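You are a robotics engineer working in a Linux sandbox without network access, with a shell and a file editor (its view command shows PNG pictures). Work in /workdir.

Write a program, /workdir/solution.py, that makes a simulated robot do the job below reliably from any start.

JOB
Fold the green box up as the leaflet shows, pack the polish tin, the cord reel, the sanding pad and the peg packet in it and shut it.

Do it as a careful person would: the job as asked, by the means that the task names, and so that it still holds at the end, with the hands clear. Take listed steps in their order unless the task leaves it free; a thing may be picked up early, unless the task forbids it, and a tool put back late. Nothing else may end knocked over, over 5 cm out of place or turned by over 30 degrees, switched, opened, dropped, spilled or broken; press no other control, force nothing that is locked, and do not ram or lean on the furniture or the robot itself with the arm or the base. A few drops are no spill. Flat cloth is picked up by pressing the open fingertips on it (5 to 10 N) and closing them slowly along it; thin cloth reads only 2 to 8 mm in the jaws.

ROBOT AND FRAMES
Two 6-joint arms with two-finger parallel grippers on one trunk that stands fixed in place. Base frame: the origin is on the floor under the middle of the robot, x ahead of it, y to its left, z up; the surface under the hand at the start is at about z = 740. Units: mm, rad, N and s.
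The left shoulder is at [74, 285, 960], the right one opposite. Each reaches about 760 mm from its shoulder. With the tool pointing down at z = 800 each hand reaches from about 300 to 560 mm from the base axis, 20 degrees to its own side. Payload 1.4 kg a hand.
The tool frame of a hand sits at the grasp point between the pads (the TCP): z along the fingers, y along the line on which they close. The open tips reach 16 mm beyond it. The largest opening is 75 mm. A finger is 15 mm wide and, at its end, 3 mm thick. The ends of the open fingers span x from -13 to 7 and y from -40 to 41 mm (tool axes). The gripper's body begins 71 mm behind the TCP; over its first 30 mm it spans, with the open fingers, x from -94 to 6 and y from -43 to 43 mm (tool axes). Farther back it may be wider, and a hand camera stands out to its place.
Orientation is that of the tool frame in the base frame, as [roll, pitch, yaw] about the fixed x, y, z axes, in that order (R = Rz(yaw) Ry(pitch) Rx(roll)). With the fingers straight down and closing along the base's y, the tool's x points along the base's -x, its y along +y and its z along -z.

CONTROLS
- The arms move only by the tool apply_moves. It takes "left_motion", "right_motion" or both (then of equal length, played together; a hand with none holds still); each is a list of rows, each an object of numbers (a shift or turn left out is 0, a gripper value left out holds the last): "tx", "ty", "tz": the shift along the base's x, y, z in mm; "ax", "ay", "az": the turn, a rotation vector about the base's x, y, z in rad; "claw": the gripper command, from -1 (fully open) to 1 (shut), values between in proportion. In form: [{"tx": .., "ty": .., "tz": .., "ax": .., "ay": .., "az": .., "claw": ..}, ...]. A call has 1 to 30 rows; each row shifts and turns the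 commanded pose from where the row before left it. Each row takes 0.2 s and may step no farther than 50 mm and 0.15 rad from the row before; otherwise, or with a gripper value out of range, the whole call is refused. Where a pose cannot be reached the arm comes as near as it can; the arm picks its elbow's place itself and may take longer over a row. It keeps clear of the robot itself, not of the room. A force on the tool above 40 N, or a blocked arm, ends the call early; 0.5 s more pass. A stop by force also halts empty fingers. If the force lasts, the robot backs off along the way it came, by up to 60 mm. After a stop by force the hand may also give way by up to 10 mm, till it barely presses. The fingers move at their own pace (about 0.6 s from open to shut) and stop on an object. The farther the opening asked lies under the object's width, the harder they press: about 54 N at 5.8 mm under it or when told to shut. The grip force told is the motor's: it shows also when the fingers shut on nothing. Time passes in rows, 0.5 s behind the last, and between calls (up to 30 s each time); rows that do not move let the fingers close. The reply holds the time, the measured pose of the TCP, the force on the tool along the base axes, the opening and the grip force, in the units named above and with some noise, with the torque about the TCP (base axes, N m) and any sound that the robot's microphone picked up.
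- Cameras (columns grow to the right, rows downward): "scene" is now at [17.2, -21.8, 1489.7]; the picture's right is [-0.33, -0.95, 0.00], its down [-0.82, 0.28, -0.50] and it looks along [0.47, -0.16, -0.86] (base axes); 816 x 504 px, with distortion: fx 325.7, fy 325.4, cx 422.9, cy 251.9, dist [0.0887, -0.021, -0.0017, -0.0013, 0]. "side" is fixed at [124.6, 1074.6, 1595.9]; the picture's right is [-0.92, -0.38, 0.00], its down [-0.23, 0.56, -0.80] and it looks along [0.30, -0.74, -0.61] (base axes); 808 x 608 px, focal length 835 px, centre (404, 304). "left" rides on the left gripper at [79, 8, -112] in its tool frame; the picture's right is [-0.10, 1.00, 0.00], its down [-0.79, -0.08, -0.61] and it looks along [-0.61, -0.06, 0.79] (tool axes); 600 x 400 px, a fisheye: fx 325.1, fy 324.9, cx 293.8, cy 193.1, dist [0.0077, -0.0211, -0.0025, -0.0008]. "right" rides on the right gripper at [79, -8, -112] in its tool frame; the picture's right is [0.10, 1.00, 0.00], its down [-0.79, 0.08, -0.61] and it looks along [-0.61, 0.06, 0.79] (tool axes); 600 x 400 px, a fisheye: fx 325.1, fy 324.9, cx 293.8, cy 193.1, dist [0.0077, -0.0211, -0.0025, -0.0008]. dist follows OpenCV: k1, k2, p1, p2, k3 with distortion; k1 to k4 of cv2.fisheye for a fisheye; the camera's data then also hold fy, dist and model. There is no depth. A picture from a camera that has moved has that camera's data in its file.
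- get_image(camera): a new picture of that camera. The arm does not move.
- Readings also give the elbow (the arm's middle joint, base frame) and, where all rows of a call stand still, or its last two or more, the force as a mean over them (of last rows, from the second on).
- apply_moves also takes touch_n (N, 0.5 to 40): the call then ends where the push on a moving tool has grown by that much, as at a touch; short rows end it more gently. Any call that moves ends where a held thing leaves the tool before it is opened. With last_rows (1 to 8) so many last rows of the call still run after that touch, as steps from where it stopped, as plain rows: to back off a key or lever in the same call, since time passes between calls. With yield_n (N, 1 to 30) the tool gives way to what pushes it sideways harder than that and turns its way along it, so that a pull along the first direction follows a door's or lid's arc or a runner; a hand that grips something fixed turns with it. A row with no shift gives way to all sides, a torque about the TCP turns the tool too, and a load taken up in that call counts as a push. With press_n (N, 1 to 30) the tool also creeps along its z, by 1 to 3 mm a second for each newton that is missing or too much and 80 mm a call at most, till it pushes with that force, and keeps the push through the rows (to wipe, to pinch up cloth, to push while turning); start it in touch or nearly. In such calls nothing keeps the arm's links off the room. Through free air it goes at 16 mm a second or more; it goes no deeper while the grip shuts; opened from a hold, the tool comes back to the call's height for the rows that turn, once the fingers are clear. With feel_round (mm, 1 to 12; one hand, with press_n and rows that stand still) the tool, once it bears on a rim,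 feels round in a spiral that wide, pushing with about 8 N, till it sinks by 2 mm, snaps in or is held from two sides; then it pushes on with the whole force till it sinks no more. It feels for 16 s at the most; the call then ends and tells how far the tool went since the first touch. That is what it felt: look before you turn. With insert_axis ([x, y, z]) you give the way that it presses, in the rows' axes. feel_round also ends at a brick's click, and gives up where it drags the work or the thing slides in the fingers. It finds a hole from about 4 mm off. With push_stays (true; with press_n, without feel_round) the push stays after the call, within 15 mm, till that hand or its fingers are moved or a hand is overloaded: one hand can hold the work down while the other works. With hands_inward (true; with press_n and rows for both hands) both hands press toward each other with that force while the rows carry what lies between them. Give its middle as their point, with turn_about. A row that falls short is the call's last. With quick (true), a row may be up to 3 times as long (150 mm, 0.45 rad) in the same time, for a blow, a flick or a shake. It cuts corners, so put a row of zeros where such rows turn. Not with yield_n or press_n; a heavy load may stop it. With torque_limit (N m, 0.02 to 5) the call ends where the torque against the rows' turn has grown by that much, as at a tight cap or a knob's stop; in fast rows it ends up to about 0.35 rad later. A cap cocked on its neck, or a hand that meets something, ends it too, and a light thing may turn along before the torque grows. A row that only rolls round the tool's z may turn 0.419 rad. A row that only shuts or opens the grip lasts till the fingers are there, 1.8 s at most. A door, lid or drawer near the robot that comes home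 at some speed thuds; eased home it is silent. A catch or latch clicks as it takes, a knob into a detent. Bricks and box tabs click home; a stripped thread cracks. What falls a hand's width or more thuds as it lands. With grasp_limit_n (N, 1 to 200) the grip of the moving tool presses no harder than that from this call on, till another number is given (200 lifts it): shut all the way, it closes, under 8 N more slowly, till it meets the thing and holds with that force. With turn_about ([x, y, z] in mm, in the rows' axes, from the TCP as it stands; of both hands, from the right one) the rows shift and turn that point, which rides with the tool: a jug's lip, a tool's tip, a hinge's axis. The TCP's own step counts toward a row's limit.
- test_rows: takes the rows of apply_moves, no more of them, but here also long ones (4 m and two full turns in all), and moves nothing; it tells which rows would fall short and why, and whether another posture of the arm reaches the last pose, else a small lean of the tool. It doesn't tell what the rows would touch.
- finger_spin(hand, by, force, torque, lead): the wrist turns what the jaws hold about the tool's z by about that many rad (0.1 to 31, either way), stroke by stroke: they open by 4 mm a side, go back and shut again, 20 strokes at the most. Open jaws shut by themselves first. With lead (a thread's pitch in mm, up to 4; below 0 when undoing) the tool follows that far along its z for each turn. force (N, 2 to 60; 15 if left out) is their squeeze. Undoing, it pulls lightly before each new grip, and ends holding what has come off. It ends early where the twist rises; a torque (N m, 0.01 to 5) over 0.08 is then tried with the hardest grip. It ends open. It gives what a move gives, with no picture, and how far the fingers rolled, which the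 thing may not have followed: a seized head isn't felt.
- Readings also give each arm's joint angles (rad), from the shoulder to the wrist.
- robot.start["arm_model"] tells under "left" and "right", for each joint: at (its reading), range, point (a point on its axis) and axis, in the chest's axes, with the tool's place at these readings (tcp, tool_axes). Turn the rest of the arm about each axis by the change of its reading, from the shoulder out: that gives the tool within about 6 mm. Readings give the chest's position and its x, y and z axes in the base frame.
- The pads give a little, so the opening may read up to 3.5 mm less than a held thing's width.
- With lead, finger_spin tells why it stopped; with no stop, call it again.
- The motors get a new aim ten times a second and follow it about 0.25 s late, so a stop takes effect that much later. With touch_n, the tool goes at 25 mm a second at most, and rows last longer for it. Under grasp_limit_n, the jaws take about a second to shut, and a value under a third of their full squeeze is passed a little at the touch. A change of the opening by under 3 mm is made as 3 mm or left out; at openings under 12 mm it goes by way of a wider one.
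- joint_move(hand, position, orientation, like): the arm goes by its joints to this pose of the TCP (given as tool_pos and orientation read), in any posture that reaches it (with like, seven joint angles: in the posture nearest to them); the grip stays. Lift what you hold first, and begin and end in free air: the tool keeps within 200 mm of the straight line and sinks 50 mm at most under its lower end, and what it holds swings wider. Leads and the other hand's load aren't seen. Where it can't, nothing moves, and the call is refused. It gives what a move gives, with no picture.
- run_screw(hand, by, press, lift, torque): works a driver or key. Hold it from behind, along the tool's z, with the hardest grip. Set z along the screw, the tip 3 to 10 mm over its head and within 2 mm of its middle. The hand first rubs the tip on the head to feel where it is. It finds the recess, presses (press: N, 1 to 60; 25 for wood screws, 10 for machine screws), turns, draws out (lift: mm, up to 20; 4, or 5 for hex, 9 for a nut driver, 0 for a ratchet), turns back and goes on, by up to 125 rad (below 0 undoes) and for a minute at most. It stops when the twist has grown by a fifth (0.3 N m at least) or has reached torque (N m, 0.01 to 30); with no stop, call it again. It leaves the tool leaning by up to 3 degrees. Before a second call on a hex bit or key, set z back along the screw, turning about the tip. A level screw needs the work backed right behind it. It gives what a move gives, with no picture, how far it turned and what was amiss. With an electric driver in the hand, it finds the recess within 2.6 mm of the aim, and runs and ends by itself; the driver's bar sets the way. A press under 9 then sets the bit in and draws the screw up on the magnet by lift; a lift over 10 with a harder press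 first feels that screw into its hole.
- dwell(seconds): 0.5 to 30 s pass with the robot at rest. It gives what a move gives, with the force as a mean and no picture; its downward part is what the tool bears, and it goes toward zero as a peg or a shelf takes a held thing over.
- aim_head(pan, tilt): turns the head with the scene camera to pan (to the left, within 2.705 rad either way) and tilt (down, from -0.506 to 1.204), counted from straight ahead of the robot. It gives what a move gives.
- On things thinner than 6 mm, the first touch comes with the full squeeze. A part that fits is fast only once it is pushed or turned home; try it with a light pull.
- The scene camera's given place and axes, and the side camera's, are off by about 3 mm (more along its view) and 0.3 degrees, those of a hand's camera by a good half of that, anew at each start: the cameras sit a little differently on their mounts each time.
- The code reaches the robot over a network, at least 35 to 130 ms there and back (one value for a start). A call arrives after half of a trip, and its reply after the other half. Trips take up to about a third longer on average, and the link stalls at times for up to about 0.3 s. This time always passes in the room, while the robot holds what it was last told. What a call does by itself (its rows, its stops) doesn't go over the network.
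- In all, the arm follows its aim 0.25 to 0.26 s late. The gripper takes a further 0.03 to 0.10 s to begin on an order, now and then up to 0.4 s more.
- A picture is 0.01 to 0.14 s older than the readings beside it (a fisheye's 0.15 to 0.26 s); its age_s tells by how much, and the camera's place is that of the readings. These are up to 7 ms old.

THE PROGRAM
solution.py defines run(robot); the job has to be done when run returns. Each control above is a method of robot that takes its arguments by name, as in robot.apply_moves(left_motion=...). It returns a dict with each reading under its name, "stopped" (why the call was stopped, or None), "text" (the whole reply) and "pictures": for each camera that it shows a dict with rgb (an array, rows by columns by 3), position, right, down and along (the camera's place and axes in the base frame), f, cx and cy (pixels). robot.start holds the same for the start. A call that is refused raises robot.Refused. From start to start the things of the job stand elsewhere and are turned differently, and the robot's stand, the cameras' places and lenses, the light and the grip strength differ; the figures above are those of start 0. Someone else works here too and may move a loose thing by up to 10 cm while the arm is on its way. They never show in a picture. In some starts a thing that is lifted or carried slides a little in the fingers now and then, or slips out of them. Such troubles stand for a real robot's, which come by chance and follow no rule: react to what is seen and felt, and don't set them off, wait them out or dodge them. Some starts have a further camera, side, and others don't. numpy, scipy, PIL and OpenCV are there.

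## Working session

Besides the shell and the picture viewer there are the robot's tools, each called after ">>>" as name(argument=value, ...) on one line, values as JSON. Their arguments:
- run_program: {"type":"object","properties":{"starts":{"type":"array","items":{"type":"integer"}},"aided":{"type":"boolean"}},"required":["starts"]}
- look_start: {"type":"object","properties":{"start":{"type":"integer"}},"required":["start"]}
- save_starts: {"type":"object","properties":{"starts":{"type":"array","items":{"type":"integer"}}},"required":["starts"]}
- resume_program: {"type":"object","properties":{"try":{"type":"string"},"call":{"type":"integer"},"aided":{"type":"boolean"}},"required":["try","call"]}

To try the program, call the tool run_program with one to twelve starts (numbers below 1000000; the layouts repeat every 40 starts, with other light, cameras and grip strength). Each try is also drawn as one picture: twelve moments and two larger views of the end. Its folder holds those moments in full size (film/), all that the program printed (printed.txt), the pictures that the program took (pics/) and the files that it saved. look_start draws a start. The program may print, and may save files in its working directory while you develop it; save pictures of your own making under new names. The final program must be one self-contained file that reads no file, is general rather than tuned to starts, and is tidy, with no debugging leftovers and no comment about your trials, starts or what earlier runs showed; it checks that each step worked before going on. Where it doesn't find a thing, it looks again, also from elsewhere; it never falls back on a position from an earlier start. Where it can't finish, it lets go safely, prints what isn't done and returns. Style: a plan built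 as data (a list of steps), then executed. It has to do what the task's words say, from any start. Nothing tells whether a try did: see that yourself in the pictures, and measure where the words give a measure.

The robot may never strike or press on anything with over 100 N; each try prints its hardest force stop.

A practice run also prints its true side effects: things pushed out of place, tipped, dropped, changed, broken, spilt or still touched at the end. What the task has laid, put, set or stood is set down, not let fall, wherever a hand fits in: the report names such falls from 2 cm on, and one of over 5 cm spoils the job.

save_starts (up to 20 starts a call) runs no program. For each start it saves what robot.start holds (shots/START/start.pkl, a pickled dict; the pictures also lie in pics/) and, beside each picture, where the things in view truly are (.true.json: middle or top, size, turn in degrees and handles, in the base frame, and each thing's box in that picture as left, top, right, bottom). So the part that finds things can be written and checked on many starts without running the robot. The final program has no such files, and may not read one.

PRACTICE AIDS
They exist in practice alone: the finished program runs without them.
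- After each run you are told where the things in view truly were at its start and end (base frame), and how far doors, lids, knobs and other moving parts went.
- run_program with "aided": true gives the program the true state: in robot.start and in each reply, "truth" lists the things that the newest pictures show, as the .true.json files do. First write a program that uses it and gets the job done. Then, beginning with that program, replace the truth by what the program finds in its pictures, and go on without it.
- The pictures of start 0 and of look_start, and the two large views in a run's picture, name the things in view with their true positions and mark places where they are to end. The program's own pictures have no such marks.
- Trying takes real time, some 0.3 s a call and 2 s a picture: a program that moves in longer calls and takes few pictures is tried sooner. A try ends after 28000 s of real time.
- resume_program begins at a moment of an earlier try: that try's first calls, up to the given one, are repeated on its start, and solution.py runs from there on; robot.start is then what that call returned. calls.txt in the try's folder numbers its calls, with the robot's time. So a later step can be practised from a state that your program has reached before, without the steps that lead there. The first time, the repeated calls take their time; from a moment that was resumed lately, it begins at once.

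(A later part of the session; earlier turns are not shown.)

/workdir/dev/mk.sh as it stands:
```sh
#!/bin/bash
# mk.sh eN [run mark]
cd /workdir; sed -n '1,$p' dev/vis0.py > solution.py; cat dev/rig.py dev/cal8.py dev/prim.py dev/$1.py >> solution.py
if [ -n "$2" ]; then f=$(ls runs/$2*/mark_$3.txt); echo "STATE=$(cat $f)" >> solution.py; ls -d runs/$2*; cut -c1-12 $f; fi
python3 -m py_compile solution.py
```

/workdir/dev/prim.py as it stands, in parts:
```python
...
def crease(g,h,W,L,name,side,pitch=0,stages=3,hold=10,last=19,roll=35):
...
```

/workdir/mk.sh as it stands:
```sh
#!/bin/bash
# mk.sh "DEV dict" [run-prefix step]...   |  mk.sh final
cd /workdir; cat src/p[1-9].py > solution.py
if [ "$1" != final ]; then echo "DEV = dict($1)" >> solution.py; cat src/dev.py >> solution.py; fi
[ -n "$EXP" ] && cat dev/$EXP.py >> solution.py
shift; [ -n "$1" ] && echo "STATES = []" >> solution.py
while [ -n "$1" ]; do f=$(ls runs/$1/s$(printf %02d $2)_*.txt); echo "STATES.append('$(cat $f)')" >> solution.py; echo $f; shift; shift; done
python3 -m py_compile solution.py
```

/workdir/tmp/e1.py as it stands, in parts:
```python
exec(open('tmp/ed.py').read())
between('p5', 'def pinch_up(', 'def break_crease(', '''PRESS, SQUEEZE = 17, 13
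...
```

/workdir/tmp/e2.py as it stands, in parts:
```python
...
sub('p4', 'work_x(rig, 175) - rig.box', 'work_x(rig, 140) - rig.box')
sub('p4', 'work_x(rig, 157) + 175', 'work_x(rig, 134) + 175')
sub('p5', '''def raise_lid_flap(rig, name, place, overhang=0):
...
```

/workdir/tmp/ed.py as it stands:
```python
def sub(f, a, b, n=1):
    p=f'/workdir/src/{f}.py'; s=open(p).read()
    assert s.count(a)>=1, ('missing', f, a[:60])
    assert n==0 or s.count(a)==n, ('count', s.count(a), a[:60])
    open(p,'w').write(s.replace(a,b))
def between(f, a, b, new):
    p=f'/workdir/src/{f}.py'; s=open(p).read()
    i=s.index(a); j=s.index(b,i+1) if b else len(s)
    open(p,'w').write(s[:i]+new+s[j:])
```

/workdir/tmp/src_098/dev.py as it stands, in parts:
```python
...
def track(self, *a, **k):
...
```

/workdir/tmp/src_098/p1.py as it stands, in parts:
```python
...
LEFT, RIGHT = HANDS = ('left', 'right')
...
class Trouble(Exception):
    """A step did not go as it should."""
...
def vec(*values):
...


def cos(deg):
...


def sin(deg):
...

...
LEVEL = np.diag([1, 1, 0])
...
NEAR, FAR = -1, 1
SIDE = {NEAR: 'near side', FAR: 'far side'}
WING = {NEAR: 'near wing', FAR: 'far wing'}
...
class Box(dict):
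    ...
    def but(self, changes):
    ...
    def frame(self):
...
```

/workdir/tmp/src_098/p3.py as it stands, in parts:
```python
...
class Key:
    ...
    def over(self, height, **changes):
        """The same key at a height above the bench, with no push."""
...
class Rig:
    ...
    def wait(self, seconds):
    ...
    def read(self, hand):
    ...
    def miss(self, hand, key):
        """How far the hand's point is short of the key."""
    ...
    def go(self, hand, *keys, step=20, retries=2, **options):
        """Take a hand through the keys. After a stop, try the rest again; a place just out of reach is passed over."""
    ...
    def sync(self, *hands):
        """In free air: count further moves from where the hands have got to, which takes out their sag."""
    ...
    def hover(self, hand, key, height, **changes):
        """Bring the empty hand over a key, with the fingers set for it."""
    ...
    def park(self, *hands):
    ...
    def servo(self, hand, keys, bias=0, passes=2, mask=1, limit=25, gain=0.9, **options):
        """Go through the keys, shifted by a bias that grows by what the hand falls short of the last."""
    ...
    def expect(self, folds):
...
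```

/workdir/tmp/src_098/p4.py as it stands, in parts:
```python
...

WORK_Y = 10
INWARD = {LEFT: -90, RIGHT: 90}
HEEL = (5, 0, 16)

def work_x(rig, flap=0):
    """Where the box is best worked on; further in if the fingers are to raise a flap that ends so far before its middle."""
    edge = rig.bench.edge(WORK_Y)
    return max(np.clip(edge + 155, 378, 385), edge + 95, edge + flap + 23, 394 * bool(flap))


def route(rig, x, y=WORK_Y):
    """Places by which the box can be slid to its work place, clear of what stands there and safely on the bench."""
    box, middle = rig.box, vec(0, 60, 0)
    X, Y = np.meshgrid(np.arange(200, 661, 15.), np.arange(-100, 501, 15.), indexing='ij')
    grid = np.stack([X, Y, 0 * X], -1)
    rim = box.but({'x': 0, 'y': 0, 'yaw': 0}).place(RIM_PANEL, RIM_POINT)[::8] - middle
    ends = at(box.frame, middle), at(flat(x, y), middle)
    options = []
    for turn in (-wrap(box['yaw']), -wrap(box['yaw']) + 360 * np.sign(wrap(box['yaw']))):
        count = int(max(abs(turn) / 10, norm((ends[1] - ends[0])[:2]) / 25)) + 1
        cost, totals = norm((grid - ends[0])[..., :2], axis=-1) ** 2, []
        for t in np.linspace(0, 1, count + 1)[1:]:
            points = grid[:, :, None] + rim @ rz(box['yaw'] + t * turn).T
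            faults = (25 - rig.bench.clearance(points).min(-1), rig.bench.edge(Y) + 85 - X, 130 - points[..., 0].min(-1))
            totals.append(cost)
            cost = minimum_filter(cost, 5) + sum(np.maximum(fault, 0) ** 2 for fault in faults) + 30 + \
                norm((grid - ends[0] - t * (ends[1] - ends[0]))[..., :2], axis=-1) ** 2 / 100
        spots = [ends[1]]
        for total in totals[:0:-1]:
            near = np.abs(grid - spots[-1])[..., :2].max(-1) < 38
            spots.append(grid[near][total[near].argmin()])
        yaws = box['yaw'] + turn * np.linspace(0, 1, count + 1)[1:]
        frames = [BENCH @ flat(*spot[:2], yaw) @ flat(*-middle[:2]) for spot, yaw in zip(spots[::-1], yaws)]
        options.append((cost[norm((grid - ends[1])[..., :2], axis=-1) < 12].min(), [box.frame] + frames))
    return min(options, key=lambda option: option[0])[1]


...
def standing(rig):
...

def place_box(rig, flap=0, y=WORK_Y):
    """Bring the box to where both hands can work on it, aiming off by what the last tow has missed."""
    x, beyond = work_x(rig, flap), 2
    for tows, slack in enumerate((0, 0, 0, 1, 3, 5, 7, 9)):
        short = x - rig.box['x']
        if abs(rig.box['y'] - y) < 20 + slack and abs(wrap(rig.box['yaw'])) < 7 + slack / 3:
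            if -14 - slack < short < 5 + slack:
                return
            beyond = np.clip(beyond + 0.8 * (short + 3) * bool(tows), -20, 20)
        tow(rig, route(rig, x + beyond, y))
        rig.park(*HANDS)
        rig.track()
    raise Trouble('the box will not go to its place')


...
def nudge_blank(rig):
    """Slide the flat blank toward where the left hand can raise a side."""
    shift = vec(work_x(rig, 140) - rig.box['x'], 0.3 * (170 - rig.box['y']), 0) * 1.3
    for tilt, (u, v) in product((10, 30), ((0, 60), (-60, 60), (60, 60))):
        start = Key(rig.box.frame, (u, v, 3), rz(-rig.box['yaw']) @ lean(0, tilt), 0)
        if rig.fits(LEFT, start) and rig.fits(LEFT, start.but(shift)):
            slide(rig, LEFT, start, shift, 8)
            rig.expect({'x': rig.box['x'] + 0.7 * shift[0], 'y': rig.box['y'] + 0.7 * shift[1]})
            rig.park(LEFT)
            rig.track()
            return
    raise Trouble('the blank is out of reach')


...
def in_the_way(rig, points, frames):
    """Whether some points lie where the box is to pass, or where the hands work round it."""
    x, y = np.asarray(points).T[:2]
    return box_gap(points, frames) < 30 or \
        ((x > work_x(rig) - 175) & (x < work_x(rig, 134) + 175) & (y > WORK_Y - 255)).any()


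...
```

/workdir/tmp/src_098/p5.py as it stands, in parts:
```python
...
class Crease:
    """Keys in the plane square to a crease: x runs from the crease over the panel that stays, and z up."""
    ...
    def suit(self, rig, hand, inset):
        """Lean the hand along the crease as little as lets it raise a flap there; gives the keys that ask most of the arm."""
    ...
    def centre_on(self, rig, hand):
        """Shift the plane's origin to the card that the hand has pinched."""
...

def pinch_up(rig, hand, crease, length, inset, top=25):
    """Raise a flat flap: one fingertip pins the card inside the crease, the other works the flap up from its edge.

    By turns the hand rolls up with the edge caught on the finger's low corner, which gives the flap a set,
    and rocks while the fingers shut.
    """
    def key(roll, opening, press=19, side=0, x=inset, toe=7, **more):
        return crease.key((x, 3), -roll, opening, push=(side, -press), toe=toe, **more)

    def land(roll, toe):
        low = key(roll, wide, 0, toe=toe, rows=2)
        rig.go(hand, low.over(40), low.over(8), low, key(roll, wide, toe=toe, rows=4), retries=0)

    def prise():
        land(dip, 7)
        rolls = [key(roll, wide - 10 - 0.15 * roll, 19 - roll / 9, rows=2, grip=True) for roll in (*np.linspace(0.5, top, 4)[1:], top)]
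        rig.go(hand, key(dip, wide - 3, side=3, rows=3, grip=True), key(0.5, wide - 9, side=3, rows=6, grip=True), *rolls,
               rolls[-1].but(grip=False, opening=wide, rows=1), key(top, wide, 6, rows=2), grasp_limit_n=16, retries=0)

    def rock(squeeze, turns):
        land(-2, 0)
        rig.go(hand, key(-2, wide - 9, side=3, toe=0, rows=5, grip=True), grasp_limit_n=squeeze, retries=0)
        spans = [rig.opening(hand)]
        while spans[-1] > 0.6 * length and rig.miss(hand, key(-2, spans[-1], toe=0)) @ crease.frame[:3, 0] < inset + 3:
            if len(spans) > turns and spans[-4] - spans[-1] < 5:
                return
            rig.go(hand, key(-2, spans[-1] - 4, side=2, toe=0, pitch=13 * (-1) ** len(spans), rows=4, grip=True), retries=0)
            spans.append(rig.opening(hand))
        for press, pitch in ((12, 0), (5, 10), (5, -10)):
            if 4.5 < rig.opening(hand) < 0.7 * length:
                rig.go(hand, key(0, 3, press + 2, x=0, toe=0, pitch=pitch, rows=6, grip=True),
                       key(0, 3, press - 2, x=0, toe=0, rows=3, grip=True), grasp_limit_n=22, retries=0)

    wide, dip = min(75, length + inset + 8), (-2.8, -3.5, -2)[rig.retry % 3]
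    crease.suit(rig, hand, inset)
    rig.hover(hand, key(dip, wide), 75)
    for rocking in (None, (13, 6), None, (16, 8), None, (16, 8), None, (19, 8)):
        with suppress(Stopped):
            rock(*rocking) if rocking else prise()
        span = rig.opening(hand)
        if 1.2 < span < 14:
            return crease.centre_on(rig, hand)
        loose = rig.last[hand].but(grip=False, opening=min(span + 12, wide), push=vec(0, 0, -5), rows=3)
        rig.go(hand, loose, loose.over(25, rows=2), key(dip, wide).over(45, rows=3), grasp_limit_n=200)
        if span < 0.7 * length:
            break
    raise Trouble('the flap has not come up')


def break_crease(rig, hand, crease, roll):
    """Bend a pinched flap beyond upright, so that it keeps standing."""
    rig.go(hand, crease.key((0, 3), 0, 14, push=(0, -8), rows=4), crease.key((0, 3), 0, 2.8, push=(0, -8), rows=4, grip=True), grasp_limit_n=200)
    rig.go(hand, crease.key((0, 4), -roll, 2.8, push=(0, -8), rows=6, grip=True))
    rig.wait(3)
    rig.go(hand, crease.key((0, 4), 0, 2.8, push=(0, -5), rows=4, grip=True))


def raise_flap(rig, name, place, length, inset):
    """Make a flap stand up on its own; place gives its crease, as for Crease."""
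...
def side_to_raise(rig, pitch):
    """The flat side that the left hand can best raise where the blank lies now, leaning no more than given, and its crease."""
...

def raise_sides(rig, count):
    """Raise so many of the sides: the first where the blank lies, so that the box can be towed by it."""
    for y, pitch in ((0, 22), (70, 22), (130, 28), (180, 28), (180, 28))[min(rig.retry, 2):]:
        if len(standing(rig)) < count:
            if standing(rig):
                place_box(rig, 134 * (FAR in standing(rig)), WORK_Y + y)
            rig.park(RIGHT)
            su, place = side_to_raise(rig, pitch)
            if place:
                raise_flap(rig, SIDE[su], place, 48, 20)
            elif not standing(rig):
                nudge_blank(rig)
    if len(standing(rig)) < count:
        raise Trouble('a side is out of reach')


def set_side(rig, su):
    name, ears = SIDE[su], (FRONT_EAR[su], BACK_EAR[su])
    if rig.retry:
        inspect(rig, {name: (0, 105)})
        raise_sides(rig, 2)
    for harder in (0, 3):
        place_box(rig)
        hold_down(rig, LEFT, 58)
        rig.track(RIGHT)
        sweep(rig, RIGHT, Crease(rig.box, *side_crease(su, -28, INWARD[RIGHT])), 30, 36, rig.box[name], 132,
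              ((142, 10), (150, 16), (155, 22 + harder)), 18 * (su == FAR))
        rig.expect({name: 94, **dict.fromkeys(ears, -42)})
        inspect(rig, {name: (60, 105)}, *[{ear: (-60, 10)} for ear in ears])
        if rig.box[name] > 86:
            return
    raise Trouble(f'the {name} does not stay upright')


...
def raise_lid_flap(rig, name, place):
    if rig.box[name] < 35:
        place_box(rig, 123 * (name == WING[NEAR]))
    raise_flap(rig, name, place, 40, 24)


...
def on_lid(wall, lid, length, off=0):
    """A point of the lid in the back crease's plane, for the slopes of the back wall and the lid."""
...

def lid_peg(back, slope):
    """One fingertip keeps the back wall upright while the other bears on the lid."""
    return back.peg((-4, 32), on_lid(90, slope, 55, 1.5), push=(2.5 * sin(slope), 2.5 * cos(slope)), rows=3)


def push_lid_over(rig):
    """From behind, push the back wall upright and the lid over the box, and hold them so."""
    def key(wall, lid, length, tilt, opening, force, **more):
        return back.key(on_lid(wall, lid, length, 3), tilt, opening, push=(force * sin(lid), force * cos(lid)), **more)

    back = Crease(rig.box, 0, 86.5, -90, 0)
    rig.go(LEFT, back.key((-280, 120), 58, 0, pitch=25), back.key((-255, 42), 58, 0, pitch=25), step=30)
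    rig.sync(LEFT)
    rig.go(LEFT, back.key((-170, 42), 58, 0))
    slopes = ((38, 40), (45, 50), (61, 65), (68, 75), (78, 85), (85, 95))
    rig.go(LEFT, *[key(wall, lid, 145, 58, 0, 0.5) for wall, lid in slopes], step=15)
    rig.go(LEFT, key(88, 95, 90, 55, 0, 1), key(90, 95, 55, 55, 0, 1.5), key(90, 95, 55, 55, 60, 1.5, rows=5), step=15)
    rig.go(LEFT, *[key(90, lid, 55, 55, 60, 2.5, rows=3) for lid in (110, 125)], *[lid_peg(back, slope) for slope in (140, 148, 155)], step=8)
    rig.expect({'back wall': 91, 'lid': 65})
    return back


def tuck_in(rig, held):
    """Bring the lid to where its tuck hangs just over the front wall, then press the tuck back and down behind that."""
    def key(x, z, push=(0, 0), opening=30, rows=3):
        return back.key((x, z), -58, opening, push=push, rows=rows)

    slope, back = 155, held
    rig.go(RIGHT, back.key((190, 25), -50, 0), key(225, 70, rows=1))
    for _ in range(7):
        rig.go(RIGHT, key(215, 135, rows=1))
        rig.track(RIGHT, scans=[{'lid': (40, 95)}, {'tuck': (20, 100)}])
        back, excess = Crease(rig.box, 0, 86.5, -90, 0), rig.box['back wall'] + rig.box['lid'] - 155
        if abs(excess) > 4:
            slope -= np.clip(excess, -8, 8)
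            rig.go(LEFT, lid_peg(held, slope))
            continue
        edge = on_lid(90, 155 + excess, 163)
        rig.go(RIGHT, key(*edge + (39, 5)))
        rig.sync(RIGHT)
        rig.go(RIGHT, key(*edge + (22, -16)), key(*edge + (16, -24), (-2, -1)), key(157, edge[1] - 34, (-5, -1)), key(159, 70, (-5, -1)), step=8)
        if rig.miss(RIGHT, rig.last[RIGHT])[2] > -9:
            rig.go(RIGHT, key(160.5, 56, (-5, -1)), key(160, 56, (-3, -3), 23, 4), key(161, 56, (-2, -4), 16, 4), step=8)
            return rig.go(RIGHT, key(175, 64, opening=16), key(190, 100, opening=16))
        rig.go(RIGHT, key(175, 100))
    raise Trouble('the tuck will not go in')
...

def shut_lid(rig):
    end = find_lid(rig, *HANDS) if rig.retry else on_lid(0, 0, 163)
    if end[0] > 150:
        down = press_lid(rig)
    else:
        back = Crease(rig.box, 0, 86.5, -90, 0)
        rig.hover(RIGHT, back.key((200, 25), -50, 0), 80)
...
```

```bash
cd /workdir && python3 - <<'E'
exec(open('tmp/ed.py').read())
between('p5','def pinch_up','def break_crease','''def pinch_up(rig, hand, crease, length, inset, top=25):
    """Raise a flat flap: one fingertip pins the card inside the crease, the other works the flap up from its edge.

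    By turns the hand rolls up with the edge caught on the finger's low corner, which gives the flap a set,
    and rocks while the fingers shut.
    """
    def key(roll, opening, press, side=0, x=inset, toe=7, **more):
        return crease.key((x, 3), -roll, opening, push=(side, -press), toe=toe, **more)

    def land(roll, toe):
        low = key(roll, wide, 0, toe=toe, rows=2)
        rig.go(hand, low.over(40), low.over(8), low, key(roll, wide, load, toe=toe, rows=4), retries=0)

    def prise():
        land(dip, 7)
        rolls = [key(roll, wide - 10 - 0.15 * roll, load - roll / 9, rows=2, grip=True) for roll in (*np.linspace(0.5, top, 4)[1:], top)]
        rig.go(hand, key(dip, wide - 3, load, 3, rows=3, grip=True), key(0.5, wide - 9, load, 3, rows=6, grip=True), *rolls,
               rolls[-1].but(grip=False, opening=wide, rows=1), key(top, wide, 6, rows=2), grasp_limit_n=16, retries=0)

    def rock(squeeze, turns):
        land(-2, 0)
        rig.go(hand, key(-2, wide - 9, load, 3, toe=0, rows=5, grip=True), grasp_limit_n=squeeze, retries=0)
        spans = [rig.opening(hand)]
        while spans[-1] > inset + 7 and (len(spans) <= turns or spans[-4] - spans[-1] > 5) and \\
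                rig.miss(hand, key(-2, spans[-1], 0, toe=0)) @ crease.frame[:3, 0] < inset + 3:
            rig.go(hand, key(-2, spans[-1] - 4, load, 2, toe=0, pitch=13 * (-1) ** len(spans), rows=4, grip=True), retries=0)
            spans.append(rig.opening(hand))
        for press, pitch in ((12, 0), (5, 10), (5, -10)):
            if 4.5 < rig.opening(hand) < inset + 14:
                rig.go(hand, key(0, 3, press + 2, x=0, toe=0, pitch=pitch, rows=6, grip=True),
                       key(0, 3, press - 2, x=0, toe=0, rows=3, grip=True), grasp_limit_n=22, retries=0)

    wide, dip, load = min(75, length + inset + 8), (-2.8, -2, -3.5)[rig.retry % 3], 19
    crease.suit(rig, hand, inset)
    rig.hover(hand, key(dip, wide, 0), 75)
    for rocking in (None, (13, 6), None, (15, 8), None, (16, 8), None, (18, 8)):
        try:
            rock(*rocking) if rocking else prise()
        except Stopped:
            load = max(load - 1.5, 14.5)
        span = rig.opening(hand)
        if 1.2 < span < 14:
            return crease.centre_on(rig, hand)
        loose = rig.last[hand].but(grip=False, opening=min(span + 12, wide), push=vec(0, 0, -5), rows=3)
        rig.go(hand, loose, loose.over(25, rows=2), key(dip, wide, 0).over(45, rows=3), grasp_limit_n=200)
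        if span < inset + 14:
            break
    raise Trouble('the flap has not come up')


''')
between('p5','def raise_sides','def set_side','''def raise_sides(rig, count):
    """Raise so many of the sides: the first where the blank lies, so that the box can be towed by it."""
    for y, pitch in ((0, 10), (70, 16), (130, 16), (180, 22), (180, 28))[min(rig.retry, 2):]:
        if len(standing(rig)) < count:
            if standing(rig):
                place_box(rig, 157 if FAR in standing(rig) else 60, WORK_Y + y)
            rig.park(RIGHT)
            su, place = side_to_raise(rig, pitch if standing(rig) else pitch + 12)
            if place:
                raise_flap(rig, SIDE[su], place, 48, 20)
            elif not standing(rig):
                nudge_blank(rig)
    if len(standing(rig)) < count:
        raise Trouble('a side is out of reach')


''')
sub('p5',"place_box(rig, 123 * (name == WING[NEAR]))","place_box(rig, 146 if name == WING[NEAR] else SUPPORT)")
sub('p4',"WORK_Y = 10\n","WORK_Y, SUPPORT = 10, 95\n")
between('p4','def work_x','def route','''def work_x(rig, support=SUPPORT):
    """Where the box is best worked on, with at least so much bench before its middle."""
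    edge = rig.bench.edge(WORK_Y)
    return max(np.clip(edge + 155, 378, 385), edge + support, 394 * (support > SUPPORT))


''')
sub('p4',"rig.bench.edge(Y) + 85 - X,","np.minimum(rig.bench.edge(Y) + 85, x - 5) - X,")
sub('p4',"def place_box(rig, flap=0, y=WORK_Y):","def place_box(rig, support=SUPPORT, y=WORK_Y):")
sub('p4',"work_x(rig, flap), 2","work_x(rig, support), 2")
sub('p4',"work_x(rig, 140)","work_x(rig, 163)")
sub('p4',"work_x(rig, 134)","work_x(rig, 157)")
between('p5','def lid_peg','def shut_lid','''def push_lid_over(rig):
    """From behind, push the back wall upright and the lid over the box; gives the means to hold the lid at a slope."""
    def key(wall, lid, length, tilt, opening, force, **more):
        return back.key(on_lid(wall, lid, length, 3), tilt, opening, push=(force * sin(lid), force * cos(lid)), **more)

    def peg(slope):
        """One fingertip keeps the back wall upright while the other bears on the lid."""
        return back.peg((-4, 32), on_lid(90, slope, 55, 1.5), push=(spring * sin(slope), spring * cos(slope)), rows=3)

    back, spring = Crease(rig.box, 0, 86.5, -90, 0), np.clip(2.5 - rig.box['lid'] / 27, 0.5, 2.5)
    rig.go(LEFT, back.key((-280, 120), 58, 0, pitch=25), back.key((-255, 42), 58, 0, pitch=25), step=30)
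    rig.sync(LEFT)
    rig.go(LEFT, back.key((-170, 42), 58, 0))
    slopes = ((38, 40), (45, 50), (61, 65), (68, 75), (78, 85), (85, 95))
    rig.go(LEFT, *[key(wall, lid, 145, 58, 0, 0.5) for wall, lid in slopes], step=15)
    rig.go(LEFT, key(88, 95, 90, 55, 0, 1), key(90, 95, 55, 55, 0, 1.5), key(90, 95, 55, 55, 60, 1.5, rows=5), step=15)
    rig.go(LEFT, *[key(90, lid, 55, 55, 60, spring, rows=3) for lid in (110, 125)], peg(138), step=8)
    return peg


def tuck_in(rig, peg):
    """Bring the lid to where its tuck hangs just over the front wall, then press the tuck back and down behind that."""
    def key(x, z, push=(0, 0), opening=30, rows=3):
        return back.key((x, z), -58, opening, push=push, rows=rows)

    slope, back = 152 - 3 * min(rig.retry, 3), Crease(rig.box, 0, 86.5, -90, 0)
    rig.go(LEFT, peg(slope - 6), peg(slope), step=8)
    rig.expect({'back wall': 91, 'lid': 65})
    rig.go(RIGHT, back.key((190, 25), -50, 0), key(225, 70, rows=1))
    for _ in range(6):
        rig.go(RIGHT, key(215, 135, rows=1))
        rig.track(RIGHT, scans=[{'lid': (40, 95)}, {'tuck': (20, 100)}])
        back, excess = Crease(rig.box, 0, 86.5, -90, 0), rig.box['back wall'] + rig.box['lid'] - 155
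        if abs(excess) > 4:
            slope -= np.clip(excess, -6, 8)
            rig.go(LEFT, peg(slope))
            continue
        edge = on_lid(90, 155 + excess, 163)
        rig.go(RIGHT, key(*edge + (39, 5), opening=36))
        rig.sync(RIGHT)
        rig.go(RIGHT, key(*edge + (22, -15), opening=36), key(*edge + (15, -22), (-2, -1), 36),
               key(157, edge[1] - 34, (-5, -1)), key(159, 70, (-5, -1)), step=8)
        if rig.miss(RIGHT, rig.last[RIGHT])[2] > -9:
            rig.go(RIGHT, key(160.5, 56, (-5, -1)), key(160, 56, (-3, -3), 23, 4), key(161, 56, (-2, -4), 16, 4), step=8)
            # The hand turns upright about the fingertip on the lid, which so cannot rise again.
            return rig.go(RIGHT, *[back.key((x, z), tilt, opening, -1, (0, -2), rows=4)
                                   for x, z, tilt, opening in ((151, 68, -42, 16), (150, 68, -25, 18), (148, 66, -3, 22))])
        rig.go(RIGHT, key(175, 100))
    raise Trouble('the tuck will not go in')


def press_lid(rig, height):
    """From a height, press the lid's front edge down till it lies flush; gives whether it has gone down."""
    def flush(z, force=0):
        return back.key((169.5, z), -3, 22, push=(0, -force), rows=4)

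    back = Crease(rig.box, 0, 86.5, -90, 0)
    bias = rig.servo(RIGHT, [flush(height)], mask=LEVEL, limit=8)
    rig.go(RIGHT, flush(62, 2).but(bias), flush(58, 5).but(bias), step=8)
    if rig.miss(RIGHT, flush(51))[2] > -20:
        rig.go(RIGHT, flush(53, 6).but(bias), flush(51, 12).but(bias), step=8)
        rig.wait(2)
    down = rig.miss(RIGHT, flush(51))[2] > -9
    rig.go(RIGHT, flush(53 if down else 80).but(bias), flush(120))
    return down


''')
sub('p5','''    if end[0] > 150:
        down = press_lid(rig)
''','''    if end[0] > 150:
        down = press_lid(rig, 110)
''')
sub('p5',"        down = press_lid(rig)\n        hold","        down = press_lid(rig, 64)\n        hold")
E
grep -n "work_x" src/*.py; timeout 200 python3 tmp/fake.py 2>&1 | tail -12; ls runs/098_start84/s24*; grep -n "" runs/098_start84/calls.txt | sed -n '778,783p' | cut -c1-120; ./mk.sh "save=1,tries=4,peek=('shut',),cam='scene',show=('back wall','lid','tuck')" 098_start84 24
```

```text
src/p4.py:75:def work_x(rig, support=SUPPORT):
src/p4.py:169:    x, beyond = work_x(rig, support), 2
src/p4.py:194:    shift = vec(work_x(rig, 163) - rig.box['x'], 0.3 * (170 - rig.box['y']), 0) * 1.3
src/p4.py:324:        ((x > work_x(rig) - 175) & (x < work_x(rig, 157) + 175) & (y > WORK_Y - 255)).any()
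src/p4.py:345:    frames = route(rig, work_x(rig) + 2)
(363, -10, 4) time 681
     ('raise one side', 'l') -41.6 joint 5 [-66. -40. 100.]
     ('raise the other side', 'l') -38.8 joint 5 [ 87. -40.   4.]
(399, 30, 4) time 687
     ('raise one side', 'l') -35.6 joint 5 [-66. -40. 100.]
     ('raise the other side', 'l') -31.0 joint 5 [ 86. -40.   4.]
     ('set the far side upright', 'r') -4.1 joint 2 [ 67. -28.  32.]
runs/098_start84/s24_781.txt
778:778 1461.5 s get_image
779:779 1461.7 s get_image
780:780 1467.0 s apply_moves
781:781 1467.1 s get_image
782:782 1469.8 s apply_moves
783:783 1471.6 s apply_moves
runs/098_start84/s24_781.txt
```

```bash
cd /workdir; ls; cat mk.sh; wc -l src/*.py; ls runs | tail -20
```

```text
__pycache__
dev
lg.sh
mk.sh
mv.sh
pics
runs
shots
sm.sh
solution.py
src
start0
tmp
#!/bin/bash
# mk.sh "DEV dict" [run-prefix step]...   |  mk.sh final
cd /workdir; cat src/p[1-9].py > solution.py
if [ "$1" != final ]; then echo "DEV = dict($1)" >> solution.py; cat src/dev.py >> solution.py; fi
[ -n "$EXP" ] && cat dev/$EXP.py >> solution.py
shift; [ -n "$1" ] && echo "STATES = []" >> solution.py
while [ -n "$1" ]; do f=$(ls runs/$1/s$(printf %02d $2)_*.txt); echo "STATES.append('$(cat $f)')" >> solution.py; echo $f; shift; shift; done
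python3 -m py_compile solution.py
  137 src/dev.py
  286 src/p1.py
  340 src/p2.py
  277 src/p3.py
  352 src/p4.py
  535 src/p5.py
   73 src/p9.py
 2000 total
097_start41
097_start43
097_start44
097_start49
097_start50
097_start59
097_start65
097_start75
098_start101
098_start104
098_start108
098_start110
098_start117
098_start80
098_start84
098_start86
098_start88
098_start91
098_start93
098_start96
```

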